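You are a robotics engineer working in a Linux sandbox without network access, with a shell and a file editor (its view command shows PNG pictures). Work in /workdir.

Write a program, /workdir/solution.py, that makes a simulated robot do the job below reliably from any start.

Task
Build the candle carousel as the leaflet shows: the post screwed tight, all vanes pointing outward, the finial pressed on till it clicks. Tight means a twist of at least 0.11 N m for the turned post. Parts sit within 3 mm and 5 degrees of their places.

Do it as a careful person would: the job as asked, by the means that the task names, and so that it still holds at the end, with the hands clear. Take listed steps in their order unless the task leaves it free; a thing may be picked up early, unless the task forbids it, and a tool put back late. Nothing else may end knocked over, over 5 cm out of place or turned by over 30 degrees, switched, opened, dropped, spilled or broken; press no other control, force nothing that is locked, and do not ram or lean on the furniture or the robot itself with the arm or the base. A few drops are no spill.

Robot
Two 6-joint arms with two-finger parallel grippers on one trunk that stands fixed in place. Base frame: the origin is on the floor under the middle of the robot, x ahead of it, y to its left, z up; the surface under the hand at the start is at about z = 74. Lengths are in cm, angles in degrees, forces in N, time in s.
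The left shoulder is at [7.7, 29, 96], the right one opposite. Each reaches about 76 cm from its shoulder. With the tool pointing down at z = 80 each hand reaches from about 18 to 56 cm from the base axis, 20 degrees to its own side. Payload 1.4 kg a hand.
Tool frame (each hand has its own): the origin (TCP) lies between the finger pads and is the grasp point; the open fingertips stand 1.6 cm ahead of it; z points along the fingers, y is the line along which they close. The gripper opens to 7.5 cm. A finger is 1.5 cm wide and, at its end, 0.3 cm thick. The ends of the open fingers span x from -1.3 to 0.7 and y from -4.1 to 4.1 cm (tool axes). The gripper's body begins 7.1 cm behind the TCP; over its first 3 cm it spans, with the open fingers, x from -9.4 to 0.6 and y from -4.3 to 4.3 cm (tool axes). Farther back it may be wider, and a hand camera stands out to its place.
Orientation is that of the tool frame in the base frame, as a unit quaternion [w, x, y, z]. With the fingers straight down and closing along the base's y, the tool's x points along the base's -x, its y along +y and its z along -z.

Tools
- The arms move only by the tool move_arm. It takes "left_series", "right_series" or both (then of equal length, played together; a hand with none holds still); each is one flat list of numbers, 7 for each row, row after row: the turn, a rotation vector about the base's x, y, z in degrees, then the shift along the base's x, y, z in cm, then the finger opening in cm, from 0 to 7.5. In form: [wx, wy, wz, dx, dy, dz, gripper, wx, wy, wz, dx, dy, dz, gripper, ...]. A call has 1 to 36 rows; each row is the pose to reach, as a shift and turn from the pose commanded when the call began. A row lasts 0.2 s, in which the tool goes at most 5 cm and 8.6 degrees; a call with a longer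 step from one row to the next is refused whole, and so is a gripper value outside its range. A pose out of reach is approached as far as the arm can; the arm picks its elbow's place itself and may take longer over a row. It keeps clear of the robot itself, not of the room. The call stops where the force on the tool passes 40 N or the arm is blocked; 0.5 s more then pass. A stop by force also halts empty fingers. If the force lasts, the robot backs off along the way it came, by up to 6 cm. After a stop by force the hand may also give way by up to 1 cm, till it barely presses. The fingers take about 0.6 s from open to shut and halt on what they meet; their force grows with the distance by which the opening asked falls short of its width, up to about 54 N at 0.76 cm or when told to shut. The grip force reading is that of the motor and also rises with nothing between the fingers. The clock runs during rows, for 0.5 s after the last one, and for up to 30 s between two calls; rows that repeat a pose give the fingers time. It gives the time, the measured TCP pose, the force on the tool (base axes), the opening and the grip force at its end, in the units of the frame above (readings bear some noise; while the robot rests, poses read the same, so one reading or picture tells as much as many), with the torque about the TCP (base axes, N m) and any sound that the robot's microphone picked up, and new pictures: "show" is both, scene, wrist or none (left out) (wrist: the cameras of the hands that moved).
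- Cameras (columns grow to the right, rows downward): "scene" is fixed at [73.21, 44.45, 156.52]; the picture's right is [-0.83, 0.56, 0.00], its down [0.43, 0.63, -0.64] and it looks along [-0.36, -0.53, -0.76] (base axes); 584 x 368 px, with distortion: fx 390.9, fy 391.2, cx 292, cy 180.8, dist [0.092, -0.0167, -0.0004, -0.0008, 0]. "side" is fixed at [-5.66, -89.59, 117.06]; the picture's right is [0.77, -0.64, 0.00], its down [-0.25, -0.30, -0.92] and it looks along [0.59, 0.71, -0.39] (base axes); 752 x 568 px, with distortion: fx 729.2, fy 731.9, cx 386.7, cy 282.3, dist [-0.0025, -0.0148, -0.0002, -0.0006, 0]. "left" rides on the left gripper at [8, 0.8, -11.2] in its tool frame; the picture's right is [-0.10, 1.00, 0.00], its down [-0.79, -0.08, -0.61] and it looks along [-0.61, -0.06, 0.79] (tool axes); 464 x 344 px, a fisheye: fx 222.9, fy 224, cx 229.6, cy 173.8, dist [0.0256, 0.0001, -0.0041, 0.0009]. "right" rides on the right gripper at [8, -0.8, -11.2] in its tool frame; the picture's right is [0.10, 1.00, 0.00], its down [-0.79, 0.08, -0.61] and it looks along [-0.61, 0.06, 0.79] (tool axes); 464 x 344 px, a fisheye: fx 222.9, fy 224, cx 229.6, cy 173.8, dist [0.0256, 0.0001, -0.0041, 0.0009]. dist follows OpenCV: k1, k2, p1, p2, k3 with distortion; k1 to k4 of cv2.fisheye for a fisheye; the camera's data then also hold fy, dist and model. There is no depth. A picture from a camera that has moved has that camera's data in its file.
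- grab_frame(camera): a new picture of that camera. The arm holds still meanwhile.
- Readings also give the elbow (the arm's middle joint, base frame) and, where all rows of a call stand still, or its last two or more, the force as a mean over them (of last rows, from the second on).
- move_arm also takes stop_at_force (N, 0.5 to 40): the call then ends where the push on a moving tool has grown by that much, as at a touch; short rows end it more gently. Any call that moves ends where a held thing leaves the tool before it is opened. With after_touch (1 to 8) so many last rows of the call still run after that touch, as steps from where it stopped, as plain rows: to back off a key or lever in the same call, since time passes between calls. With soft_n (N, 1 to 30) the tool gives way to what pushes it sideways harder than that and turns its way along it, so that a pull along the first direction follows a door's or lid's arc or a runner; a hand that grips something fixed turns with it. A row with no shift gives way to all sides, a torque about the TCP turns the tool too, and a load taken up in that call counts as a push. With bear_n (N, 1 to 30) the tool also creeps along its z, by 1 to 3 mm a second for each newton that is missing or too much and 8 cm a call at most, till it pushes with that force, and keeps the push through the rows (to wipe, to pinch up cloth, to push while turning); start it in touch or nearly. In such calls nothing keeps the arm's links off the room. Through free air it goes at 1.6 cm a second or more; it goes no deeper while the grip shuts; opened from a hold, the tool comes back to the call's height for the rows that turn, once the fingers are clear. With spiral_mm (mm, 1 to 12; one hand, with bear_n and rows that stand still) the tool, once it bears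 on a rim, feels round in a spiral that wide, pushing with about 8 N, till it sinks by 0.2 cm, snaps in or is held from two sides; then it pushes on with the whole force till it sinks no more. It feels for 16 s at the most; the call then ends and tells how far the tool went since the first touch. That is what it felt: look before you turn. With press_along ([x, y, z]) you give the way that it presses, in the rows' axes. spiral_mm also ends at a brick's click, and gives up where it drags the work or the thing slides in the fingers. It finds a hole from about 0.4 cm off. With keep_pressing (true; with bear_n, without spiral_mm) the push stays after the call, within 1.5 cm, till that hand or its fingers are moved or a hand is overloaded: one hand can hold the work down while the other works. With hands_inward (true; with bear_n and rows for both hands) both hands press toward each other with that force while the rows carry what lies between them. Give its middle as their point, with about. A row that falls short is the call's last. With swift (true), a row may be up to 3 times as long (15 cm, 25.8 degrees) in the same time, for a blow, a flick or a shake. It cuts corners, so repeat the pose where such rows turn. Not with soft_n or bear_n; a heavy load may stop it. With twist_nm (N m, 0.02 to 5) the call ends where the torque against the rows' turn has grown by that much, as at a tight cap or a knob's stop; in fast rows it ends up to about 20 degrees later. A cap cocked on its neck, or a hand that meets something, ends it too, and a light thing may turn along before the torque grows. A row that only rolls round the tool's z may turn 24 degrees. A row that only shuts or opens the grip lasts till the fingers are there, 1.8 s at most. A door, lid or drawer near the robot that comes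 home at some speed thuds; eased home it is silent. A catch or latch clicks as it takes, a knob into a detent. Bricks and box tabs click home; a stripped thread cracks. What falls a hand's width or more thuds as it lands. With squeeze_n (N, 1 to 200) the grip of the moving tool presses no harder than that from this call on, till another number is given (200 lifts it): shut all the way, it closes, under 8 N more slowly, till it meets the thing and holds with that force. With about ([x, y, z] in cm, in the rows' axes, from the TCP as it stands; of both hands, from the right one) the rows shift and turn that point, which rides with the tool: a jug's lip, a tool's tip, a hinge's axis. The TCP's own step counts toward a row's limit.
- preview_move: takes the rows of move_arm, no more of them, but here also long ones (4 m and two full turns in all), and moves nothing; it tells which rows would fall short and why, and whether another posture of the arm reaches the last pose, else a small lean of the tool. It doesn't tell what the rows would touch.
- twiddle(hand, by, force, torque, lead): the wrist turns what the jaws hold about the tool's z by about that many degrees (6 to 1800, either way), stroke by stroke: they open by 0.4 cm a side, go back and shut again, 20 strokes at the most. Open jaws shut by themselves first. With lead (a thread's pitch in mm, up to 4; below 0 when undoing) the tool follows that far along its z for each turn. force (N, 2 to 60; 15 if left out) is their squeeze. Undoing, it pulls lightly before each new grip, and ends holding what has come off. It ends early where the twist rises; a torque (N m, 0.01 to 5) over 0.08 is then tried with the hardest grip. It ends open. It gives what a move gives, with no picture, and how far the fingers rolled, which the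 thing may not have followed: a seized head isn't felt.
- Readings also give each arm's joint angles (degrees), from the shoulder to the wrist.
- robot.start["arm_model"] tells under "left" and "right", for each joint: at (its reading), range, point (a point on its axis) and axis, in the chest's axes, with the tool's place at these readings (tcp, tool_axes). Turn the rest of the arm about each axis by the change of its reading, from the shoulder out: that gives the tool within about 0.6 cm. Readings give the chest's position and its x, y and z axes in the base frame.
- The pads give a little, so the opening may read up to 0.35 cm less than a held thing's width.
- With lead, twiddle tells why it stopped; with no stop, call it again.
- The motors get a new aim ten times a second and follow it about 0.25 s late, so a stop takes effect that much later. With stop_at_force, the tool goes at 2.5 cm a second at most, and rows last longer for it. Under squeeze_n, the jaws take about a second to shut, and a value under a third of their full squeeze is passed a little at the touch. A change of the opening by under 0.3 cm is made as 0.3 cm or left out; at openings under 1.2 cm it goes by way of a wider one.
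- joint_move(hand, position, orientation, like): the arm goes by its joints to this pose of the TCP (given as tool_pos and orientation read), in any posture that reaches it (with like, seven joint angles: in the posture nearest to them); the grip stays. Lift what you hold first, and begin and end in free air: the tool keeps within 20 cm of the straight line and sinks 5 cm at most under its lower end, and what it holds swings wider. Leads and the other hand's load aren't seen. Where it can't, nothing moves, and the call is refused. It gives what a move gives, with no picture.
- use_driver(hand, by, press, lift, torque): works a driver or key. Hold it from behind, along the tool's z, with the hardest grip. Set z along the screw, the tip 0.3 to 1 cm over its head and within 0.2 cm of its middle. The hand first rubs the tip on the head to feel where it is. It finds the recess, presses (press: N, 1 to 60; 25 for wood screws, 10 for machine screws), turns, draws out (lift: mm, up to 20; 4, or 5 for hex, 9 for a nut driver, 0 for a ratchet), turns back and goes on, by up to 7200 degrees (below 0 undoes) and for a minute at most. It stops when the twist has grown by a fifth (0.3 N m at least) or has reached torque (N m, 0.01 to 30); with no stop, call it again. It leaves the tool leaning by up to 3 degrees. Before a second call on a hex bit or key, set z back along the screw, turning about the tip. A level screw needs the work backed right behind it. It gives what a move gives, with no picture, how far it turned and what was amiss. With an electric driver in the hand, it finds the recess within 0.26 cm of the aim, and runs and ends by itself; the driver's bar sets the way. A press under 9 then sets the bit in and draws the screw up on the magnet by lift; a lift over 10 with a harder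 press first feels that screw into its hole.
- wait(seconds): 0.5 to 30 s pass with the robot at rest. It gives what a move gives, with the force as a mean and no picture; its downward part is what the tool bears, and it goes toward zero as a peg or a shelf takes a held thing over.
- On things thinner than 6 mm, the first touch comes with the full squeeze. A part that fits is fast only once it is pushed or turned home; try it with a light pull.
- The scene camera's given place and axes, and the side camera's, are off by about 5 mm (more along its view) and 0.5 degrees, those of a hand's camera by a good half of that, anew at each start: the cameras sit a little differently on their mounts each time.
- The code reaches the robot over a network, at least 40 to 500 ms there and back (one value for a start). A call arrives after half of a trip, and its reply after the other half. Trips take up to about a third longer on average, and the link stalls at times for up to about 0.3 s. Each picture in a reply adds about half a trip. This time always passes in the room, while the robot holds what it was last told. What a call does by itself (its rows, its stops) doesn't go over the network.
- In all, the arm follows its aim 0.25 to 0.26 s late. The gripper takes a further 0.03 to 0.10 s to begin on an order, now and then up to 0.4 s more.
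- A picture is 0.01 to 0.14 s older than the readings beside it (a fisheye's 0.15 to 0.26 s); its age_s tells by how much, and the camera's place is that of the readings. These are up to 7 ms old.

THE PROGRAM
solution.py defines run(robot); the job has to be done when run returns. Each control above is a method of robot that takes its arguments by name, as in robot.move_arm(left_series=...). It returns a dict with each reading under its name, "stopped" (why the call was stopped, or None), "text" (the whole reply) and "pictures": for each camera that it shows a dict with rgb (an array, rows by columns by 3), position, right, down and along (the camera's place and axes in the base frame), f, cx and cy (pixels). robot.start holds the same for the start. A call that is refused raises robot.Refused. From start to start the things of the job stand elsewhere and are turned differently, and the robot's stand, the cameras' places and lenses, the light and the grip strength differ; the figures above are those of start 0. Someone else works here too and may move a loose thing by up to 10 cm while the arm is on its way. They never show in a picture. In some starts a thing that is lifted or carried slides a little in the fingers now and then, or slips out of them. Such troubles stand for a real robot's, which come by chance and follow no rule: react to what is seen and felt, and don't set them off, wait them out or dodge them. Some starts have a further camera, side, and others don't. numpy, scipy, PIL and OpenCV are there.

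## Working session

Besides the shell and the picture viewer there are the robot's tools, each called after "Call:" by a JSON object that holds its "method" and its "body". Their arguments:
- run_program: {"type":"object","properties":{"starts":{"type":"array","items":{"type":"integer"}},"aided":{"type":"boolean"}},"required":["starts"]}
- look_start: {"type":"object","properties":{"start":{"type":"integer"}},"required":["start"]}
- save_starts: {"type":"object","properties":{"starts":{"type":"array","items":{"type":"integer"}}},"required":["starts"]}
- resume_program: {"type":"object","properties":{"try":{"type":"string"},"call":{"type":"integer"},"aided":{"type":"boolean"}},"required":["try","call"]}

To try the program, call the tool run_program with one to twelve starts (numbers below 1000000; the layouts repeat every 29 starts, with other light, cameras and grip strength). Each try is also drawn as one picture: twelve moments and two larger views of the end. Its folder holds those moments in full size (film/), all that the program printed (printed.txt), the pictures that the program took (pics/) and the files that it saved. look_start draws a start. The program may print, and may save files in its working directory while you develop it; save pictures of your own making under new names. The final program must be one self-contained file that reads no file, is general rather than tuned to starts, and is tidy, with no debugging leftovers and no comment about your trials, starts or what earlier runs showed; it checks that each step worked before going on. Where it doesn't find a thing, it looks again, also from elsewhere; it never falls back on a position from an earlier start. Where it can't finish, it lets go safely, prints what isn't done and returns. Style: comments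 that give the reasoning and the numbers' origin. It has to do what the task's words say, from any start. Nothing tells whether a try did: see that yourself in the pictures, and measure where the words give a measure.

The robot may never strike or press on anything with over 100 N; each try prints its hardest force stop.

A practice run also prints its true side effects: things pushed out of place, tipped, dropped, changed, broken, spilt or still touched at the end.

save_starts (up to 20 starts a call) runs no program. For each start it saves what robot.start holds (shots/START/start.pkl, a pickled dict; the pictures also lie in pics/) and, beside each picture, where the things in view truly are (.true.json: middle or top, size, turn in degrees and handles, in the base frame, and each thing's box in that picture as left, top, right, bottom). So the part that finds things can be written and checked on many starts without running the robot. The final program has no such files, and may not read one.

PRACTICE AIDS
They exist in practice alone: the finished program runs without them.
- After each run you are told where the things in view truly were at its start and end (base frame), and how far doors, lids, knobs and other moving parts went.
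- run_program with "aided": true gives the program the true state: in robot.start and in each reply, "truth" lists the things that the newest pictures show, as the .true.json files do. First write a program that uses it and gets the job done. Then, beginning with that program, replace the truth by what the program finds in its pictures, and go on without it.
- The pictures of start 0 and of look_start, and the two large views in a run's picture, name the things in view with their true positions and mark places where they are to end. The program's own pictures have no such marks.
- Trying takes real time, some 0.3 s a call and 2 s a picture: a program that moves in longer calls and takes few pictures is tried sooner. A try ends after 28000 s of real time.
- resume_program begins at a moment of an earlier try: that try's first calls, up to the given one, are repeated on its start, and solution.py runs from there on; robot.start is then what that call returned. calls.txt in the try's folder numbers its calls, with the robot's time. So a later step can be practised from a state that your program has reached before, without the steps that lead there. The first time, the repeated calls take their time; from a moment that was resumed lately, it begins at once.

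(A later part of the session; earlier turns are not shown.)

Call:
{"method": "run_program", "body": {"starts": [233,249,161,162,163,164,165,166,167,168,169,170], "aided": true}}

```text
start 233: the program ran to its end; ended at 2154 s after 991 calls; force stops 0; side effects: none; picture: runs/047_start233/film.png
truly, at the start (base frame, cm): round carousel base middle [64.1, 10.9, 75.5], turned 4.0 degrees; brass candle socket middle [47.0, 9.3, 75.6], turned -148.0 degrees; small red taper middle [40.4, 38.8, 78.0], turned -90.0 degrees; brass candle socket middle [27.6, 21.8, 75.7], turned 67.0 degrees; small red taper middle [40.4, 31.6, 78.0], turned -90.0 degrees; brass candle socket middle [47.8, 19.3, 75.6], turned 163.0 degrees; small red taper middle [40.4, 24.4, 78.0], turned -90.0 degrees; brass candle socket middle [54.1, 26.4, 75.6], turned 6.0 degrees; small red taper middle [40.4, 17.2, 78.0], turned -90.0 degrees; vane hub middle [53.4, -20.6, 76.4], turned -45.0 degrees; wooden vane middle [47.6, -1.0, 75.3], turned 105.0 degrees; wooden vane middle [35.2, -21.7, 76.4], turned 0.0 degrees; wooden vane middle [26.3, -23.5, 75.3], turned -66.0 degrees; wooden vane middle [26.5, -7.0, 75.3], turned 82.0 degrees; wooden vane middle [40.8, -48.1, 75.3], turned 26.0 degrees; wooden vane middle [41.8, -37.7, 75.3], turned 149.0 degrees
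truly, at the end (base frame, cm): round carousel base middle [33.9, 4.0, 75.5], turned -70.0 degrees; brass candle socket middle [30.9, -2.4, 76.3], turned 67.0 degrees; small red taper middle [40.5, 1.0, 79.6], turned -160.0 degrees; brass candle socket middle [40.5, 1.0, 76.3], turned 89.0 degrees; small red taper middle [37.0, 10.6, 79.6], turned -144.0 degrees; brass candle socket middle [37.0, 10.6, 76.3], turned 116.0 degrees; small red taper middle [27.4, 7.2, 79.6], turned -100.0 degrees; brass candle socket middle [27.4, 7.1, 76.3], turned -82.0 degrees; small red taper middle [30.9, -2.4, 79.6], turned 154.0 degrees; vane hub middle [33.9, 4.1, 92.4], turned 57.0 degrees; wooden vane middle [30.2, -1.8, 92.1], turned -123.0 degrees; wooden vane middle [37.6, 9.9, 92.1], turned 57.0 degrees; wooden vane middle [37.1, -2.1, 92.1], turned -63.0 degrees; wooden vane middle [30.7, 10.3, 92.1], turned 117.0 degrees; wooden vane middle [27.0, 4.4, 92.1], turned 177.0 degrees; wooden vane middle [40.9, 3.8, 92.1], turned -3.0 degrees
Setback: the left arm was stopped: stopped in row 6 (left hand): the held thing left the tool; the commanded pose is now the measured one
Setback: the right camera found no place to watch from
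Setback: the finial lies otherwise than it seemed
END None calls 990 cpu 169

start 249: the program ran to its end; ended at 1918 s after 915 calls; force stops 0; side effects: none; picture: runs/047_start249/film.png
truly, at the start (base frame, cm): round carousel base middle [44.1, -18.6, 75.5], turned 9.0 degrees; brass candle socket middle [55.8, -0.1, 75.6], turned 166.0 degrees; small red taper middle [45.4, 23.8, 78.0], turned -90.0 degrees; brass candle socket middle [42.3, 32.7, 75.6], turned -23.0 degrees; small red taper middle [45.4, 16.6, 78.0], turned -90.0 degrees; brass candle socket middle [57.4, 12.5, 75.6], turned 75.0 degrees; small red taper middle [45.4, 9.4, 78.0], turned -90.0 degrees; brass candle socket middle [29.4, 17.6, 75.6], turned -154.0 degrees; small red taper middle [45.4, 2.2, 78.0], turned -90.0 degrees; vane hub middle [58.4, -59.2, 76.4], turned -80.0 degrees; wooden vane middle [33.5, -47.8, 75.3], turned -90.0 degrees; wooden vane middle [46.1, -37.5, 75.3], turned 79.0 degrees; wooden vane middle [29.9, -23.1, 75.3], turned -111.0 degrees; wooden vane middle [56.7, -38.6, 75.3], turned 176.0 degrees; wooden vane middle [32.2, -66.8, 75.3], turned -157.0 degrees; wooden vane middle [56.0, -70.3, 75.3], turned 179.0 degrees
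truly, at the end (base frame, cm): round carousel base middle [35.8, -11.4, 75.5], turned 2.0 degrees; brass candle socket middle [40.7, -6.0, 76.3], turned 112.0 degrees; small red taper middle [30.6, -6.4, 79.6], turned -74.0 degrees; brass candle socket middle [30.9, -16.6, 76.3], turned 77.0 degrees; small red taper middle [40.7, -6.1, 79.6], turned -102.0 degrees; brass candle socket middle [41.1, -16.2, 76.3], turned 108.0 degrees; small red taper middle [41.2, -16.2, 79.6], turned -43.0 degrees; brass candle socket middle [30.5, -6.4, 76.3], turned -148.0 degrees; small red taper middle [30.9, -16.6, 79.6], turned -99.0 degrees; vane hub middle [35.8, -11.4, 92.4], turned -78.0 degrees; wooden vane middle [30.6, -16.0, 92.1], turned -138.0 degrees; wooden vane middle [37.2, -18.2, 92.1], turned -78.0 degrees; wooden vane middle [29.2, -9.2, 92.1], turned 162.0 degrees; wooden vane middle [34.4, -4.6, 92.1], turned 102.0 degrees; wooden vane middle [41.0, -6.7, 92.1], turned 42.0 degrees; wooden vane middle [42.4, -13.6, 92.1], turned -18.0 degrees
END None calls 914 cpu 146

start 161: the program ran to its end; ended at 2393 s after 1246 calls; force stops 0; side effects: none; picture: runs/047_start161/film.png
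truly, at the start (base frame, cm): round carousel base middle [54.0, -5.7, 75.5], turned -90.0 degrees; brass candle socket middle [64.5, 13.7, 75.6], turned -5.0 degrees; small red taper middle [50.4, 33.8, 78.0], turned -90.0 degrees; brass candle socket middle [33.2, 29.4, 75.6], turned -10.0 degrees; small red taper middle [50.4, 26.6, 78.0], turned -90.0 degrees; brass candle socket middle [65.5, 39.7, 75.6], turned -31.0 degrees; small red taper middle [50.4, 19.4, 78.0], turned -90.0 degrees; brass candle socket middle [34.8, 9.8, 75.6], turned 138.0 degrees; small red taper middle [50.4, 12.2, 78.0], turned -90.0 degrees; vane hub middle [60.3, -21.4, 76.4], turned 89.0 degrees; wooden vane middle [61.5, -31.0, 75.3], turned -8.0 degrees; wooden vane middle [34.9, -3.9, 75.3], turned 88.0 degrees; wooden vane middle [34.4, -17.1, 75.3], turned 52.0 degrees; wooden vane middle [51.0, -43.9, 75.3], turned -163.0 degrees; wooden vane middle [63.5, -42.5, 75.3], turned -70.0 degrees; wooden vane middle [49.5, -54.6, 75.3], turned 43.0 degrees
truly, at the end (base frame, cm): round carousel base middle [40.0, -5.6, 75.5], turned -86.0 degrees; brass candle socket middle [44.7, -0.1, 76.3], turned -32.0 degrees; small red taper middle [44.7, -0.1, 79.6], turned -131.0 degrees; brass candle socket middle [35.2, -11.1, 76.3], turned -70.0 degrees; small red taper middle [45.4, -10.3, 79.6], turned -140.0 degrees; brass candle socket middle [34.6, -0.9, 76.3], turned -82.0 degrees; small red taper middle [34.6, -0.9, 79.6], turned -57.0 degrees; brass candle socket middle [45.4, -10.3, 76.3], turned 174.0 degrees; small red taper middle [35.2, -11.1, 79.6], turned 110.0 degrees; vane hub middle [39.9, -5.6, 92.4], turned 23.0 degrees; wooden vane middle [34.4, -1.4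, 92.1], turned 143.0 degrees; wooden vane middle [33.5, -8.4, 92.1], turned -157.0 degrees; wooden vane middle [45.5, -9.8, 92.1], turned -37.0 degrees; wooden vane middle [40.7, 1.3, 92.1], turned 83.0 degrees; wooden vane middle [46.3, -2.8, 92.1], turned 23.0 degrees; wooden vane middle [39.1, -12.5, 92.1], turned -97.0 degrees
Setback: dropped 315
Setback: dropped 531
Setback: dropped 576
Setback: dropped 621
Setback: dropped 725
Setback: the fingers missed the hub's pin
Setback: dropped 1182
END None calls 1245 cpu 173

start 162: the program ran to its end; ended at 4593 s after 2131 calls; force stops 0; side effects: none; picture: runs/047_start162/film.png
truly, at the start (base frame, cm): round carousel base middle [44.1, -18.6, 75.5], turned 9.0 degrees; brass candle socket middle [55.8, 0.0, 75.6], turned 166.0 degrees; small red taper middle [45.4, 23.8, 78.0], turned -90.0 degrees; brass candle socket middle [42.2, 32.8, 75.6], turned -23.0 degrees; small red taper middle [45.4, 16.6, 78.0], turned -90.0 degrees; brass candle socket middle [57.3, 12.5, 75.6], turned 75.0 degrees; small red taper middle [45.4, 9.4, 78.0], turned -90.0 degrees; brass candle socket middle [29.4, 17.6, 75.6], turned -154.0 degrees; small red taper middle [45.4, 2.2, 78.0], turned -90.0 degrees; vane hub middle [58.4, -59.2, 76.4], turned -80.0 degrees; wooden vane middle [33.6, -47.8, 75.3], turned -90.0 degrees; wooden vane middle [46.1, -37.5, 75.3], turned 79.0 degrees; wooden vane middle [29.9, -23.1, 75.3], turned -111.0 degrees; wooden vane middle [56.7, -38.6, 75.3], turned 176.0 degrees; wooden vane middle [32.2, -66.8, 75.3], turned -157.0 degrees; wooden vane middle [56.0, -70.3, 75.3], turned 179.0 degrees
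truly, at the end (base frame, cm): round carousel base middle [35.4, -11.4, 75.5], turned 9.0 degrees; brass candle socket middle [41.2, -15.7, 76.3], turned -143.0 degrees; small red taper middle [29.6, -7.2, 79.6], turned 40.0 degrees; brass candle socket middle [29.6, -7.2, 76.3], turned 111.0 degrees; small red taper middle [41.2, -15.7, 79.6], turned -150.0 degrees; brass candle socket middle [39.7, -5.6, 76.3], turned 22.0 degrees; small red taper middle [39.7, -5.6, 79.6], turned -127.0 degrees; brass candle socket middle [31.1, -17.2, 76.3], turned -161.0 degrees; small red taper middle [31.2, -17.2, 79.6], turned -89.0 degrees; vane hub middle [35.4, -11.5, 92.5], turned -5.0 degrees; wooden vane middle [56.0, 8.2, 75.2], turned -100.0 degrees; wooden vane middle [74.2, -2.1, 75.4], turned -47.0 degrees; wooden vane middle [47.3, -32.4, 75.2], turned 99.0 degrees; wooden vane middle [42.3, -12.1, 91.8], turned -5.0 degrees; wooden vane middle [38.3, -17.8, 91.8], turned -65.0 degrees; wooden vane middle [52.9, -75.1, 75.2], turned -172.0 degrees
Setback: dropped 58
Setback: the left arm was stopped: stopped in row 8 (left hand): the held thing left the tool; the commanded pose is now the measured one
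Setback: dropped 563
Setback: dropped 626
Setback: dropped 770
Setback: dropped 801
Setback: the right arm can't reach that far
Setback: dropped 899
Setback: dropped 977
Setback: dropped 1003
Setback: the vane could not be turned the right way
Setback: dropped 1164
Setback: no way was found to take the vane
Setback: the vane is not where it was
Setback: the vane is not where it was
Setback: no way was found to take the vane
Setback: dropped 1299
Setback: the vane is not where it was
Setback: dropped 1410
Setback: no way was found to take the vane
Setback: the vane could not be turned the right way
Setback: no way was found to take the vane
Setback: the vane could not be turned the right way
Setback: no way was found to take the vane
Setback: dropped 1626
Setback: no way was found to take the vane
Setback: dropped 1700
Setback: dropped 1734
Setback: no way was found to take the vane
Setback: no way was found to take the vane
Setback: the vane is not where it was
Setback: the vane could not be turned the right way
Setback: no way was found to take the vane
Setback: no way was found to take the vane
Setback: the vane could not be turned the right way
Setback: dropped 1997
Setback: no way was found to take the vane
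Setback: no way was found to take the vane
Setback: dropped 2057
Setback: dropped 2124
END dropped 2124 calls 2130 cpu 356

start 163: the program ran to its end; ended at 3424 s after 1446 calls; force stops 0; side effects: car cup on the floor; picture: runs/047_start163/film.png
truly, at the start (base frame, cm): round carousel base middle [56.7, -16.6, 75.5], turned -93.0 degrees; brass candle socket middle [32.6, 32.7, 75.6], turned -41.0 degrees; small red taper middle [50.4, 23.8, 78.0], turned -90.0 degrees; brass candle socket middle [42.6, 32.1, 75.6], turned -78.0 degrees; small red taper middle [50.4, 16.6, 78.0], turned -90.0 degrees; brass candle socket middle [38.3, -5.8, 75.6], turned -27.0 degrees; small red taper middle [50.4, 9.4, 78.0], turned -90.0 degrees; brass candle socket middle [62.7, 7.6, 75.6], turned -113.0 degrees; small red taper middle [50.4, 2.2, 78.0], turned -90.0 degrees; vane hub middle [35.1, -20.4, 76.4], turned 156.0 degrees; wooden vane middle [49.8, -57.6, 75.3], turned -68.0 degrees; wooden vane middle [47.5, -69.4, 75.3], turned -58.0 degrees; wooden vane middle [37.3, -44.7, 75.8], turned -38.0 degrees; wooden vane middle [57.4, -53.3, 75.3], turned 120.0 degrees; wooden vane middle [61.2, -40.3, 75.3], turned -146.0 degrees; wooden vane middle [48.0, -44.8, 75.3], turned 51.0 degrees
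truly, at the end (base frame, cm): round carousel base middle [39.8, -10.8, 75.5], turned -51.0 degrees; brass candle socket middle [32.6, -10.0, 76.3], turned 141.0 degrees; small red taper middle [40.6, -3.7, 79.6], turned -125.0 degrees; brass candle socket middle [20.3, -31.3, 1.6], turned 97.0 degrees; small red taper middle [36.0, 1.9, 74.6], turned -159.0 degrees; brass candle socket middle [39.0, -17.9, 76.3], turned -73.0 degrees; small red taper middle [32.7, -10.0, 79.6], turned 66.0 degrees; brass candle socket middle [40.6, -3.7, 76.3], turned -126.0 degrees; small red taper middle [39.0, -17.9, 79.6], turned -30.0 degrees; vane hub middle [39.7, -10.8, 92.4], turned -22.0 degrees; wooden vane middle [34.3, -15.1, 92.1], turned -142.0 degrees; wooden vane middle [47.5, -69.4, 75.3], turned -58.0 degrees; wooden vane middle [33.3, -8.2, 92.1], turned 158.0 degrees; wooden vane middle [38.7, -3.9, 92.1], turned 98.0 degrees; wooden vane middle [46.2, -13.4, 92.1], turned -22.0 degrees; wooden vane middle [56.0, 20.1, 75.4], turned 82.0 degrees
Setback: the right arm was stopped: stopped in row 7 (right hand): the held thing left the tool; the commanded pose is now the measured one
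Setback: dropped 106
Setback: dropped 350
Setback: not found: socket
Setback: dropped 853
Setback: dropped 958
Setback: the vane lies otherwise than it seemed
Setback: dropped 1121
Setback: the left arm can't reach that far
Setback: the left arm can't reach that far
Setback: the left arm can't reach that far
Setback: the left arm can't reach that far
Setback: the left arm can't reach that far
Setback: the vane can't be brought to its place as it is held
Setback: the vane can't be brought to its place as it is held
Setback: the vane can't be brought to its place as it is held
Setback: the vane can't be brought to its place as it is held
Setback: the vane can't be brought to its place as it is held
Setback: the vane can't be brought to its place as it is held
Setback: the vane can't be brought to its place as it is held
END the vane can't be brought to its place as it is held calls 1445 cpu 411

start 164: the program ran to its end; ended at 6367 s after 2967 calls; force stops 0; side effects: none; picture: runs/047_start164/film.png
truly, at the start (base frame, cm): round carousel base middle [44.5, -3.5, 75.5], turned 94.0 degrees; brass candle socket middle [38.6, 44.9, 75.6], turned 31.0 degrees; small red taper middle [40.4, 33.8, 78.0], turned -90.0 degrees; brass candle socket middle [51.4, 23.6, 75.6], turned 136.0 degrees; small red taper middle [40.4, 26.6, 78.0], turned -90.0 degrees; brass candle socket middle [25.2, 25.5, 75.6], turned 18.0 degrees; small red taper middle [40.4, 19.4, 78.0], turned -90.0 degrees; brass candle socket middle [26.7, 9.0, 75.6], turned -15.0 degrees; small red taper middle [40.4, 12.2, 78.0], turned -90.0 degrees; vane hub middle [50.9, -35.6, 76.4], turned -93.0 degrees; wooden vane middle [40.3, -17.5, 75.3], turned -22.0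 degrees; wooden vane middle [26.1, -15.5, 75.3], turned 157.0 degrees; wooden vane middle [26.2, -2.4, 75.3], turned 20.0 degrees; wooden vane middle [27.1, -25.8, 75.3], turned -103.0 degrees; wooden vane middle [53.2, -22.5, 75.3], turned -13.0 degrees; wooden vane middle [34.3, -54.0, 75.3], turned 145.0 degrees
truly, at the end (base frame, cm): round carousel base middle [31.6, -5.5, 75.5], turned 114.0 degrees; brass candle socket middle [29.1, -12.2, 76.3], turned 143.0 degrees; small red taper middle [34.2, 1.2, 79.6], turned -139.0 degrees; brass candle socket middle [38.4, -8.0, 76.3], turned 102.0 degrees; small red taper middle [29.1, -12.1, 79.6], turned 54.0 degrees; brass candle socket middle [34.2, 1.2, 76.3], turned 10.0 degrees; small red taper middle [38.4, -8.0, 79.6], turned -112.0 degrees; brass candle socket middle [24.9, -2.9, 76.3], turned 141.0 degrees; small red taper middle [24.9, -2.9, 79.6], turned -95.0 degrees; vane hub middle [31.6, -5.4, 92.4], turned 150.0 degrees; wooden vane middle [31.7, -12.4, 92.1], turned -90.0 degrees; wooden vane middle [31.6, 1.5, 92.1], turned 90.0 degrees; wooden vane middle [42.8, -52.0, 75.2], turned -10.0 degrees; wooden vane middle [37.6, -8.9, 92.1], turned -30.0 degrees; wooden vane middle [25.6, -8.9, 92.1], turned -150.0 degrees; wooden vane middle [25.6, -2.0, 92.1], turned 150.0 degrees
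Setback: dropped 59
Setback: dropped 92
Setback: dropped 126
Setback: the right arm has no free way
Setback: dropped 370
Setback: the socket is not where it was
Setback: dropped 500
Setback: the left camera found no place to watch from
Setback: the left camera found no place to watch from
Setback: the left camera found no place to watch from
Setback: the vane is not where it was
Setback: the vane is not where it was
Setback: dropped 1103
Setback: dropped 1132
Setback: the vane could not be turned the right way
Setback: dropped 1343
Setback: the left arm fell short of its goal
Setback: the left arm was stopped: stopped in row 17 (left hand): the arm was blocked; the commanded pose is now the measured one
Setback: the left arm was stopped: stopped in row 23 (left hand): the arm was blocked; the commanded pose is now the measured one
Setback: the left arm was stopped: stopped in row 28 (left hand): the arm was blocked; the commanded pose is now the measured one
Setback: dropped 1416
Setback: the fingers missed the hub's pin
Setback: dropped 1508
Setback: dropped 1551
Setback: the fingers missed the hub's pin
Setback: dropped 1678
Setback: dropped 1784
Setback: dropped 1875
Setback: dropped 1991
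Setback: dropped 2091
Setback: the vane could not be turned the right way
Setback: dropped 2284
Setback: dropped 2380
Setback: the vane could not be turned the right way
Setback: the vane could not be turned the right way
Setback: the vane could not be turned the right way
Setback: dropped 2757
Setback: dropped 2843
Setback: dropped 2913
Setback: dropped 2961
END dropped 2961 calls 2966 cpu 514

start 165: the program ran to its end; ended at 2747 s after 1230 calls; force stops 0; side effects: none; picture: runs/047_start165/film.png
truly, at the start (base frame, cm): round carousel base middle [47.4, -4.4, 75.5], turned -98.0 degrees; brass candle socket middle [66.3, 27.7, 75.6], turned 168.0 degrees; small red taper middle [50.4, 33.8, 78.0], turned -90.0 degrees; brass candle socket middle [69.4, 7.0, 75.6], turned -34.0 degrees; small red taper middle [50.4, 26.6, 78.0], turned -90.0 degrees; brass candle socket middle [32.4, -2.5, 75.6], turned 59.0 degrees; small red taper middle [50.4, 19.4, 78.0], turned -90.0 degrees; brass candle socket middle [58.4, 25.0, 75.6], turned 118.0 degrees; small red taper middle [50.4, 12.2, 78.0], turned -90.0 degrees; vane hub middle [61.3, -27.3, 76.4], turned 13.0 degrees; wooden vane middle [63.0, -42.4, 75.3], turned -113.0 degrees; wooden vane middle [45.2, -26.7, 76.4], turned 0.0 degrees; wooden vane middle [48.9, -31.6, 75.3], turned 9.0 degrees; wooden vane middle [46.7, -47.3, 75.3], turned -119.0 degrees; wooden vane middle [34.3, -27.5, 75.3], turned 105.0 degrees; wooden vane middle [34.5, -48.2, 75.3], turned -178.0 degrees
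truly, at the end (base frame, cm): round carousel base middle [40.6, -6.4, 75.5], turned -106.0 degrees; brass candle socket middle [34.3, -9.9, 76.3], turned 179.0 degrees; small red taper middle [46.9, -3.0, 79.6], turned -136.0 degrees; brass candle socket middle [46.9, -3.0, 76.3], turned -77.0 degrees; small red taper middle [37.2, -0.1, 79.6], turned -120.0 degrees; brass candle socket middle [44.1, -12.7, 76.3], turned 132.0 degrees; small red taper middle [44.1, -12.7, 79.6], turned -30.0 degrees; brass candle socket middle [37.2, -0.1, 76.3], turned 61.0 degrees; small red taper middle [34.4, -9.9, 79.6], turned -76.0 degrees; vane hub middle [40.7, -6.4, 92.4], turned -84.0 degrees; wooden vane middle [39.9, 0.5, 92.1], turned 96.0 degrees; wooden vane middle [41.4, -13.3, 92.1], turned -84.0 degrees; wooden vane middle [46.3, -2.3, 92.1], turned 36.0 degrees; wooden vane middle [47.0, -9.2, 92.1], turned -24.0 degrees; wooden vane middle [35.1, -10.5, 92.1], turned -144.0 degrees; wooden vane middle [34.3, -3.6, 92.1], turned 156.0 degrees
Setback: dropped 281
Setback: not found: socket
Setback: dropped 843
Setback: the vane is not where it was
Setback: dropped 1064
Setback: the finial lies otherwise than it seemed
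Setback: dropped 1162
END None calls 1229 cpu 253

start 166: the program ran to its end; ended at 6398 s after 3129 calls; force stops 0; side effects: none; picture: runs/047_start166/film.png
truly, at the start (base frame, cm): round carousel base middle [48.4, -11.0, 75.5], turned -90.0 degrees; brass candle socket middle [42.2, 35.4, 75.6], turned -52.0 degrees; small red taper middle [45.4, 28.8, 78.0], turned -90.0 degrees; brass candle socket middle [30.7, 0.2, 75.6], turned 148.0 degrees; small red taper middle [45.4, 21.6, 78.0], turned -90.0 degrees; brass candle socket middle [62.9, -3.6, 75.6], turned 59.0 degrees; small red taper middle [45.4, 14.4, 78.0], turned -90.0 degrees; brass candle socket middle [31.3, -18.6, 75.6], turned 177.0 degrees; small red taper middle [45.4, 7.2, 78.0], turned -90.0 degrees; vane hub middle [51.8, -30.3, 76.4], turned -33.0 degrees; wooden vane middle [54.9, -55.5, 75.3], turned -5.0 degrees; wooden vane middle [31.2, -11.4, 75.3], turned 167.0 degrees; wooden vane middle [40.3, -53.7, 75.3], turned 93.0 degrees; wooden vane middle [45.1, -70.3, 75.3], turned -156.0 degrees; wooden vane middle [28.5, -26.1, 75.3], turned 42.0 degrees; wooden vane middle [53.0, -42.3, 75.3], turned -52.0 degrees
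truly, at the end (base frame, cm): round carousel base middle [35.9, -5.8, 75.5], turned -85.0 degrees; brass candle socket middle [40.5, -0.3, 76.3], turned -156.0 degrees; small red taper middle [40.5, -0.2, 79.5], turned -152.0 degrees; brass candle socket middle [29.9, 41.3, 75.7], turned -157.0 degrees; small red taper middle [31.3, -11.2, 79.6], turned 36.0 degrees; brass candle socket middle [41.4, -10.3, 76.3], turned 109.0 degrees; small red taper middle [46.7, 0.8, 74.6], turned 93.0 degrees; brass candle socket middle [31.3, -11.2, 76.3], turned 176.0 degrees; small red taper middle [41.4, -10.3, 79.6], turned -69.0 degrees; vane hub middle [35.8, -5.8, 92.5], turned -127.0 degrees; wooden vane middle [33.0, 0.6, 92.1], turned 115.0 degrees; wooden vane middle [31.6, -11.3, 91.9], turned -127.0 degrees; wooden vane middle [56.4, -39.4, 75.3], turned -173.0 degrees; wooden vane middle [50.5, -23.8, 75.4], turned 62.0 degrees; wooden vane middle [59.1, -16.6, 75.3], turned -148.0 degrees; wooden vane middle [29.0, -4.9, 91.8], turned 173.0 degrees
Setback: the left arm was stopped: stopped in row 6 (left hand): the held thing left the tool; the commanded pose is now the measured one
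Setback: the left arm was stopped: stopped in row 9 (left hand): the held thing left the tool; the commanded pose is now the measured one
Setback: not found: post
Setback: the right arm has no free way
Setback: the socket is not where it was
Setback: the left arm has no free way
Setback: the socket is not where it was
Setback: dropped 921
Setback: the socket is not where it was
Setback: the taper is not where it was
Setback: the socket is not where it was
Setback: the socket is not where it was
Setback: the socket is not where it was
Setback: dropped 1419
Setback: the socket is not where it was
Setback: the socket is not where it was
Setback: dropped 1702
Setback: dropped 1777
Setback: dropped 1820
Setback: dropped 1855
Setback: dropped 1906
Setback: dropped 1983
Setback: dropped 2124
Setback: dropped 2205
Setback: dropped 2237
Setback: dropped 2286
Setback: dropped 2315
Setback: dropped 2366
Setback: dropped 2433
Setback: dropped 2486
Setback: dropped 2573
Setback: dropped 2659
Setback: the vane could not be turned the right way
Setback: dropped 2801
Setback: dropped 2907
Setback: dropped 2968
Setback: the vane is not where it was
Setback: dropped 3058
Setback: the vane is not where it was
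Setback: the vane is not where it was
END the vane is not where it was calls 3128 cpu 678

start 167: the program ran to its end; ended at 5170 s after 2172 calls; force stops 0; side effects: none; picture: runs/047_start167/film.png
truly, at the start (base frame, cm): round carousel base middle [47.9, -13.8, 75.5], turned -97.0 degrees; brass candle socket middle [62.1, 16.2, 75.6], turned -46.0 degrees; small red taper middle [45.4, 23.8, 78.0], turned -90.0 degrees; brass candle socket middle [57.7, 4.9, 75.6], turned -3.0 degrees; small red taper middle [45.4, 16.6, 78.0], turned -90.0 degrees; brass candle socket middle [64.3, -8.7, 75.6], turned -137.0 degrees; small red taper middle [45.4, 9.4, 78.0], turned -90.0 degrees; brass candle socket middle [30.1, 10.5, 75.6], turned -2.0 degrees; small red taper middle [45.4, 2.2, 78.0], turned -90.0 degrees; vane hub middle [59.9, -34.4, 76.4], turned 0.0 degrees; wooden vane middle [30.3, -52.7, 75.3], turned -103.0 degrees; wooden vane middle [30.6, -30.3, 75.3], turned -46.0 degrees; wooden vane middle [29.8, -9.9, 75.3], turned 32.0 degrees; wooden vane middle [59.5, -55.5, 75.3], turned 5.0 degrees; wooden vane middle [41.7, -55.5, 75.3], turned -92.0 degrees; wooden vane middle [59.2, -48.4, 75.3], turned -4.0 degrees
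truly, at the end (base frame, cm): round carousel base middle [33.1, -12.3, 75.5], turned -58.0 degrees; brass candle socket middle [31.5, -19.2, 76.3], turned -142.0 degrees; small red taper middle [26.1, -10.6, 79.6], turned 51.0 degrees; brass candle socket middle [34.8, -5.2, 76.3], turned -20.0 degrees; small red taper middle [34.8, -5.2, 79.6], turned -121.0 degrees; brass candle socket middle [26.1, -10.6, 76.3], turned 58.0 degrees; small red taper middle [31.5, -19.2, 79.6], turned 134.0 degrees; brass candle socket middle [40.1, -13.9, 76.3], turned -38.0 degrees; small red taper middle [40.1, -13.8, 79.5], turned -88.0 degrees; vane hub middle [33.1, -12.2, 92.4], turned 64.0 degrees; wooden vane middle [30.0, -18.5, 92.1], turned -116.0 degrees; wooden vane middle [29.2, -6.5, 92.1], turned 124.0 degrees; wooden vane middle [37.0, -18.0, 92.1], turned -56.0 degrees; wooden vane middle [26.2, -12.7, 92.1], turned -176.0 degrees; wooden vane middle [40.0, -11.8, 92.1], turned 4.0 degrees; wooden vane middle [36.1, -6.0, 92.1], turned 64.0 degrees
Setback: dropped 58
Setback: the base is not where it was
Setback: dropped 331
Setback: dropped 451
Setback: the socket is not where it was
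Setback: dropped 581
Setback: dropped 706
Setback: dropped 754
Setback: dropped 802
Setback: the taper is not where it was
Setback: dropped 887
Setback: dropped 921
Setback: dropped 986
Setback: the right arm can't reach that far
Setback: dropped 1126
Setback: dropped 1173
Setback: the base is not where it was
Setback: not found: base
Setback: dropped 1319
Setback: dropped 1384
Setback: dropped 1453
Setback: the hub is not where it was
Setback: the vane is not where it was
Setback: dropped 1788
Setback: dropped 1891
Setback: the vane is not where it was
Setback: dropped 2101
Setback: the base is not where it was
END None calls 2171 cpu 1343

start 168: the program ran to its end; ended at 2903 s after 1122 calls; force stops 0; side effects: none; picture: runs/047_start168/film.png
truly, at the start (base frame, cm): round carousel base middle [50.1, 5.1, 75.5], turned -20.0 degrees; brass candle socket middle [56.9, 38.9, 75.6], turned -23.0 degrees; small red taper middle [45.4, 43.8, 78.0], turned -90.0 degrees; brass candle socket middle [32.3, 23.5, 75.6], turned -60.0 degrees; small red taper middle [45.4, 36.6, 78.0], turned -90.0 degrees; brass candle socket middle [32.1, 13.8, 75.6], turned -40.0 degrees; small red taper middle [45.4, 29.4, 78.0], turned -90.0 degrees; brass candle socket middle [50.5, 29.4, 75.6], turned 155.0 degrees; small red taper middle [45.4, 22.2, 78.0], turned -90.0 degrees; vane hub middle [55.7, -20.0, 76.4], turned -95.0 degrees; wooden vane middle [40.2, -11.5, 76.4], turned 0.0 degrees; wooden vane middle [29.7, -42.4, 75.3], turned 78.0 degrees; wooden vane middle [29.8, -25.5, 75.3], turned -126.0 degrees; wooden vane middle [31.5, 5.3, 75.3], turned 68.0 degrees; wooden vane middle [31.8, -8.7, 75.3], turned -84.0 degrees; wooden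 vane middle [40.2, -41.8, 75.3], turned -126.0 degrees
truly, at the end (base frame, cm): round carousel base middle [35.6, 2.2, 75.5], turned -36.0 degrees; brass candle socket middle [28.6, 1.1, 76.3], turned 111.0 degrees; small red taper middle [34.6, 9.3, 79.5], turned 17.0 degrees; brass candle socket middle [34.6, 9.4, 76.3], turned -45.0 degrees; small red taper middle [42.7, 3.2, 79.6], turned 106.0 degrees; brass candle socket middle [36.7, -4.9, 76.3], turned 137.0 degrees; small red taper middle [36.7, -4.9, 79.6], turned -88.0 degrees; brass candle socket middle [42.7, 3.2, 76.3], turned -174.0 degrees; small red taper middle [39.8, 11.8, 74.7], turned -107.0 degrees; vane hub middle [55.7, -20.0, 76.4], turned -95.0 degrees; wooden vane middle [40.2, -11.5, 76.4], turned 0.0 degrees; wooden vane middle [29.7, -42.4, 75.3], turned 78.0 degrees; wooden vane middle [29.8, -25.5, 75.3], turned -126.0 degrees; wooden vane middle [37.7, -49.5, 75.3], turned 145.0 degrees; wooden vane middle [39.1, 6.0, 77.1], turned -93.0 degrees; wooden vane middle [40.2, -41.8, 75.3], turned -126.0 degrees
Setback: dropped 77
Setback: dropped 494
Setback: dropped 543
Setback: dropped 576
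Setback: dropped 610
Setback: the taper lies otherwise than it seemed
Setback: the taper lies otherwise than it seemed
Setback: the taper is not where it was
Setback: dropped 790
Setback: dropped 923
Setback: the taper is not where it was
Setback: the taper is not where it was
Setback: no way was found to take the taper
Setback: no way was found to take the taper
Setback: no way was found to take the taper
Setback: no way was found to take the taper
Setback: no way was found to take the taper
Setback: no way was found to take the taper
Setback: no way was found to take the taper
END no way was found to take the taper calls 1121 cpu 365

start 169: the program ran to its end; ended at 4595 s after 2215 calls; force stops 0; side effects: none; picture: runs/047_start169/film.png
truly, at the start (base frame, cm): round carousel base middle [58.6, -9.5, 75.5], turned -178.0 degrees; brass candle socket middle [34.1, 11.8, 75.6], turned 83.0 degrees; small red taper middle [50.4, 28.8, 78.0], turned -90.0 degrees; brass candle socket middle [33.9, 18.8, 75.6], turned 112.0 degrees; small red taper middle [50.4, 21.6, 78.0], turned -90.0 degrees; brass candle socket middle [61.8, 34.0, 75.6], turned 86.0 degrees; small red taper middle [50.4, 14.4, 78.0], turned -90.0 degrees; brass candle socket middle [57.6, 27.6, 75.6], turned 66.0 degrees; small red taper middle [50.4, 7.2, 78.0], turned -90.0 degrees; vane hub middle [64.8, -28.4, 76.4], turned 171.0 degrees; wooden vane middle [35.6, -33.9, 75.3], turned -127.0 degrees; wooden vane middle [36.5, -13.6, 75.3], turned 66.0 degrees; wooden vane middle [53.6, -31.3, 75.3], turned -139.0 degrees; wooden vane middle [36.5, -48.9, 75.3], turned -88.0 degrees; wooden vane middle [65.0, -50.1, 75.3], turned -42.0 degrees; wooden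 vane middle [51.5, -46.4, 75.3], turned 102.0 degrees
truly, at the end (base frame, cm): round carousel base middle [39.6, -9.2, 75.5], turned -146.0 degrees; brass candle socket middle [46.6, -10.6, 76.3], turned 146.0 degrees; small red taper middle [40.9, -2.1, 79.6], turned -144.0 degrees; brass candle socket middle [38.2, -16.3, 76.3], turned 106.0 degrees; small red taper middle [32.4, -7.8, 79.6], turned 51.0 degrees; brass candle socket middle [32.5, -7.8, 76.3], turned 65.0 degrees; small red taper middle [46.6, -10.6, 79.6], turned 95.0 degrees; brass candle socket middle [40.9, -2.1, 76.3], turned 3.0 degrees; small red taper middle [38.2, -16.3, 79.6], turned -26.0 degrees; vane hub middle [39.6, -9.2, 92.4], turned 4.0 degrees; wooden vane middle [54.6, -29.7, 75.2], turned -69.0 degrees; wooden vane middle [46.5, -8.7, 92.1], turned 4.0 degrees; wooden vane middle [36.6, -15.4, 92.1], turned -116.0 degrees; wooden vane middle [35.7, -3.4, 92.1], turned 124.0 degrees; wooden vane middle [43.5, -14.9, 92.1], turned -56.0 degrees; wooden vane middle [42.6, -2.9, 92.1], turned 64.0 degrees
Setback: dropped 384
Setback: the socket is not where it was
Setback: dropped 466
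Setback: the socket lies otherwise than it seemed
Setback: dropped 563
Setback: dropped 726
Setback: dropped 775
Setback: dropped 822
Setback: dropped 868
Setback: dropped 894
Setback: dropped 944
Setback: dropped 990
Setback: dropped 1036
Setback: dropped 1187
Setback: the vane is not where it was
Setback: dropped 1492
Setback: the vane could not be turned the right way
Setback: the vane could not be turned the right way
Setback: the vane could not be turned the right way
Setback: the vane could not be turned the right way
Setback: the vane could not be turned the right way
Setback: the vane could not be turned the right way
Setback: the vane could not be turned the right way
END the vane could not be turned the right way calls 2214 cpu 339

start 170: the program ran to its end; ended at 4163 s after 2011 calls; force stops 0; side effects: none; picture: runs/047_start170/film.png
truly, at the start (base frame, cm): round carousel base middle [38.0, -5.3, 75.5], turned -118.0 degrees; brass candle socket middle [48.5, 40.1, 75.6], turned 12.0 degrees; small red taper middle [40.4, 33.8, 78.0], turned -90.0 degrees; brass candle socket middle [57.2, 24.6, 75.6], turned 93.0 degrees; small red taper middle [40.4, 26.6, 78.0], turned -90.0 degrees; brass candle socket middle [63.8, 16.1, 75.6], turned 2.0 degrees; small red taper middle [40.4, 19.4, 78.0], turned -90.0 degrees; brass candle socket middle [48.7, 15.3, 75.6], turned 179.0 degrees; small red taper middle [40.4, 12.2, 78.0], turned -90.0 degrees; vane hub middle [56.4, -27.4, 76.4], turned -20.0 degrees; wooden vane middle [35.2, -21.5, 76.4], turned 0.0 degrees; wooden vane middle [35.2, -26.7, 76.4], turned 0.0 degrees; wooden vane middle [26.0, -26.1, 75.3], turned -120.0 degrees; wooden vane middle [52.5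, -50.8, 75.3], turned -137.0 degrees; wooden vane middle [25.1, -37.8, 75.3], turned -119.0 degrees; wooden vane middle [45.5, -28.1, 75.3], turned -105.0 degrees
truly, at the end (base frame, cm): round carousel base middle [36.2, -2.1, 75.5], turned -137.0 degrees; brass candle socket middle [35.8, -9.3, 76.3], turned 147.0 degrees; small red taper middle [29.0, -1.8, 79.6], turned 32.0 degrees; brass candle socket middle [43.4, -2.4, 76.3], turned 46.0 degrees; small red taper middle [43.4, -2.3, 79.6], turned -47.0 degrees; brass candle socket middle [29.0, -1.8, 76.3], turned -39.0 degrees; small red taper middle [35.8, -9.3, 79.6], turned 52.0 degrees; brass candle socket middle [36.5, 5.1, 76.3], turned 161.0 degrees; small red taper middle [36.5, 5.1, 79.6], turned -92.0 degrees; vane hub middle [36.2, -2.0, 92.5], turned -175.0 degrees; wooden vane middle [32.1, 3.6, 92.0], turned 126.0 degrees; wooden vane middle [56.3, -36.8, 75.2], turned -79.0 degrees; wooden vane middle [61.5, -2.1, 75.3], turned 71.0 degrees; wooden vane middle [39.0, 4.3, 91.8], turned 65.0 degrees; wooden vane middle [56.6, -21.1, 75.2], turned -39.0 degrees; wooden vane middle [43.1, -1.4, 91.9], turned 5.0 degrees
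Setback: dropped 363
Setback: dropped 565
Setback: dropped 669
Setback: dropped 716
Setback: dropped 759
Setback: dropped 794
Setback: dropped 892
Setback: the vane is not where it was
Setback: dropped 947
Setback: dropped 953
Setback: the vane is not where it was
Setback: dropped 1012
Setback: the vane could not be turned the right way
Setback: dropped 1224
Setback: the vane is not where it was
Setback: the vane could not be turned the right way
Setback: dropped 1397
Setback: dropped 1444
Setback: the vane lies otherwise than it seemed
Setback: dropped 1549
Setback: dropped 1599
Setback: the vane could not be turned the right way
Setback: the vane could not be turned the right way
Setback: dropped 1853
Setback: the vane could not be turned the right way
Setback: dropped 1984
Setback: the vane can't be brought to its place as it is held
Setback: the vane can't be brought to its place as it is held
Setback: the vane can't be brought to its place as it is held
Setback: the vane can't be brought to its place as it is held
Setback: the vane can't be brought to its place as it is held
Setback: the vane can't be brought to its place as it is held
Setback: the vane can't be brought to its place as it is held
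END the vane can't be brought to its place as it is held calls 2010 cpu 384
```

```bash
cd /workdir; grep -c DROP runs/047*/trace.txt | tr '\n' ' '; sed -n '135,160p' src/40_shapes.py; grep -E "^\[(1[5-7][0-9][0-9]) " runs/047_start169/trace.txt | grep -E "pick|put|FAIL|DROP|found|down|closed" | cut -c1-170 | head -70
```

```text
runs/047_start161/trace.txt:6 runs/047_start162/trace.txt:17 runs/047_start163/trace.txt:5 runs/047_start164/trace.txt:22 runs/047_start165/trace.txt:4 runs/047_start166/trace.txt:22 runs/047_start167/trace.txt:18 runs/047_start168/trace.txt:7 runs/047_start169/trace.txt:13 runs/047_start170/trace.txt:17 runs/047_start233/trace.txt:0 runs/047_start249/trace.txt:0 # How parts come to lie on the bench top, as the pictures show them.
LIES = {"vane": shift(z=0.69) @ turn(Y, -8) @ turn(X, -82.5), "post": shift(z=2.08) @ turn(Y, 95),
        "finial": shift(z=1.47) @ turn(Y, 102), "taper": shift(z=0.68) @ turn(Y, 90)}
ROCKED = shift(z=1.92) @ turn(Y, 115)   # the finial may rock over onto the next band of its bulb
# Halfway stops for righting what has been overturned. The hub is let go aslant, and falls flat.
TIPPED = {"socket": (shift(z=0.67) @ turn(Y, 52), shift(z=2.25) @ turn(Y, 116)), "hub": (shift(z=2.3) @ turn(Y, 33),)}


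# Doubts about a pose: tilts and turn in degrees, shifts in cm. In a grip (tool axes) the pads
# settle one shift and two turns; the rest can slide.
STANDING, LYING = np.array([0.03, 0.03, 8, 0.5, 0.5, 0.004]), np.array([6, 6, 8, 0.5, 0.5, 0.3])
GRIPPED, GAUGED = np.array([0.8, 6, 0.8, 0.25, 0.012, 0.25]), np.array([0.2, 0.3, 0.2, 0.01, 0.005, 0.01])
CARRIED = np.array([0.8, 1, 0.8, 0.05, 0.012, 0.05])    # for the hand's own camera, which sees no depth
SEATED = np.array([0.6, 0.6, 0.6, 0.06, 0.06, 0.06])


class Thing:
    def __init__(self, kind, pose):
        self.kind, self.shape, self.pose = kind, SHAPES[kind], pose
        self.in_hand = None     # its pose in the tool frame while a hand holds it
        self.host, self.seat = None, None   # what it is fitted to, and its pose in that one's frame
        self.anchor = None      # where a grip, seat or rack should have it; repeated fits can't stray from that
        self.tries = 0          # how often handling it has failed

    @property
    def middle(self):
[1517 2796s] found 1 [('vane', ([ 52. , -45.5,  75.2]), 82)] missing [] []
[1517 2798s] pick vane right 90 0 [ 47.6 -54.9  75.2] 45
[1527 2810s] closed 0.9 [-0.6   0.34 -0.46 -0.1   0.01  0.12]
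[1529 2814s] put vane [ 58.4 -22.   75.8] 152 0
[1533 2822s] down [-0.13 -0.18 -0.21 -0.11  0.02  0.04]
[1537 2829s] pick vane right 90 0 [ 60.3 -25.3  75.1] 45
[1544 2836s] closed 0.88 [-0.23 -0.34 -0.06 -0.26  0.07  0.18]
[1546 2839s] put vane [ 62.4 -18.   75.8] 144 0
[1550 2845s] down [ 0.51  0.16 -0.11  0.   -0.13 -0.06]
[1554 2850s] pick vane right 90 0 [ 64.4 -21.3  75.1] 45
[1563 2859s] closed 0.88 [0.35 0.73 0.71 0.09 0.04 0.01]
[1565 2862s] put vane [ 62.5 -18.   75.8] 144 0
[1569 2867s] down [-0.06 -0.13  0.09  0.1  -0.06  0.07]
[1573 2876s] pick vane right 90 0 [ 64.2 -21.2  75.2] 45
[1580 2883s] closed 0.9 [-0.22 -0.23  0.04 -0.2   0.1   0.1 ]
[1582 2886s] put vane [ 62.5 -18.   75.8] 144 0
[1586 2892s] down [ 0.27 -0.12  0.31  0.02 -0.07 -0.03]
[1590 2897s] pick vane right 90 0 [ 64.2 -21.2  75.2] 45
[1597 2905s] closed 0.9 [ 0.36 -0.71 -0.08 -0.41 -0.11  0.22]
[1599 2908s] put vane [ 62.6 -21.9  75.8] 144 0
[1603 2914s] down [ 0.14  0.03  0.24  0.14 -0.02  0.02]
[1607 2918s] FAILURE Failed('the vane could not be turned the right way') fetch < fit < step < work
[1607 2919s] pick vane right 108 0 [ 52.  -45.5  75.3] 28
[1617 2933s] closed 1.3 [ 0.31 -1.05 -0.33 -0.14 -0.14  0.27]
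[1660 3019s] pick vane right 90 0 [ 64.1 -25.4  75.1] 45
[1667 3029s] closed 0.88 [ 0.13 -0.01  0.21 -0.08  0.09  0.01]
[1669 3032s] put vane [ 61.7 -14.4  75.8] 145 0
[1673 3038s] down [ 0.33 -0.39  0.2   0.07 -0.02  0.12]
[1677 3043s] pick vane right 90 0 [ 64.1 -17.5  75.2] 46
[1687 3053s] closed 0.88 [ 0.23  1.13 -0.19  0.01  0.19  0.06]
[1689 3056s] put vane [ 61.8 -14.4  75.8] 145 0
[1693 3061s] down [-0.18 -0.01 -0.02 -0.07 -0.    0.09]
[1697 3067s] pick vane right 90 0 [ 64.1 -17.3  75.2] 46
[1705 3075s] closed 0.88 [-0.41  0.32  0.38 -0.01  0.11  0.04]
[1707 3079s] put vane [ 61.8 -14.3  75.9] 145 0
[1711 3085s] down [0.05 0.38 0.18 0.24 0.01 0.12]
[1715 3091s] pick vane right 90 0 [ 64.2 -17.6  75.2] 46
[1723 3099s] closed 0.9 [ 0.32  0.37 -0.01  0.04 -0.02  0.05]
[1725 3102s] put vane [ 61.9 -14.3  75.8] 144 0
[1729 3108s] down [-0.35 -0.18  0.05 -0.12  0.07  0.14]
[1733 3113s] pick vane right 90 0 [ 63.9 -17.4  75.1] 45
[1740 3121s] closed 0.88 [ 0.21  0.22  0.39 -0.11  0.04  0.02]
[1742 3124s] put vane [ 62.8 -21.8  75.8] 144 0
[1746 3130s] down [0.09 0.12 0.23 0.   0.02 0.11]
[1750 3134s] FAILURE Failed('the vane could not be turned the right way') fetch < fit < step < work
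[1750 3135s] pick vane right 90 0 [ 64.  -25.3  75.1] 45
[1757 3143s] closed 0.88 [-0.16  0.01  0.18  0.08  0.06  0.02]
[1759 3146s] put vane [ 61.9 -14.3  75.9] 144 0
[1763 3153s] down [ 0.53  0.43  0.12  0.08 -0.2   0.07]
[1767 3158s] pick vane right 90 0 [ 64.3 -17.3  75.2] 45
[1774 3166s] closed 0.9 [ 0.21 -0.34 -0.4  -0.31 -0.05  0.16]
[1776 3169s] put vane [ 62.  -14.2  75.8] 145 0
[1780 3174s] down [-0.07 -0.08 -0.28 -0.08 -0.06  0.04]
[1784 3180s] pick vane right 90 0 [ 64.  -17.2  75.1] 45
[1793 3189s] closed 0.88 [-0.28  0.27  0.23 -0.04  0.04  0.03]
[1795 3192s] put vane [ 62.9 -21.8  75.8] 144 0
[1799 3198s] down [ 0.21 -0.06  0.02  0.   -0.17  0.06]
```

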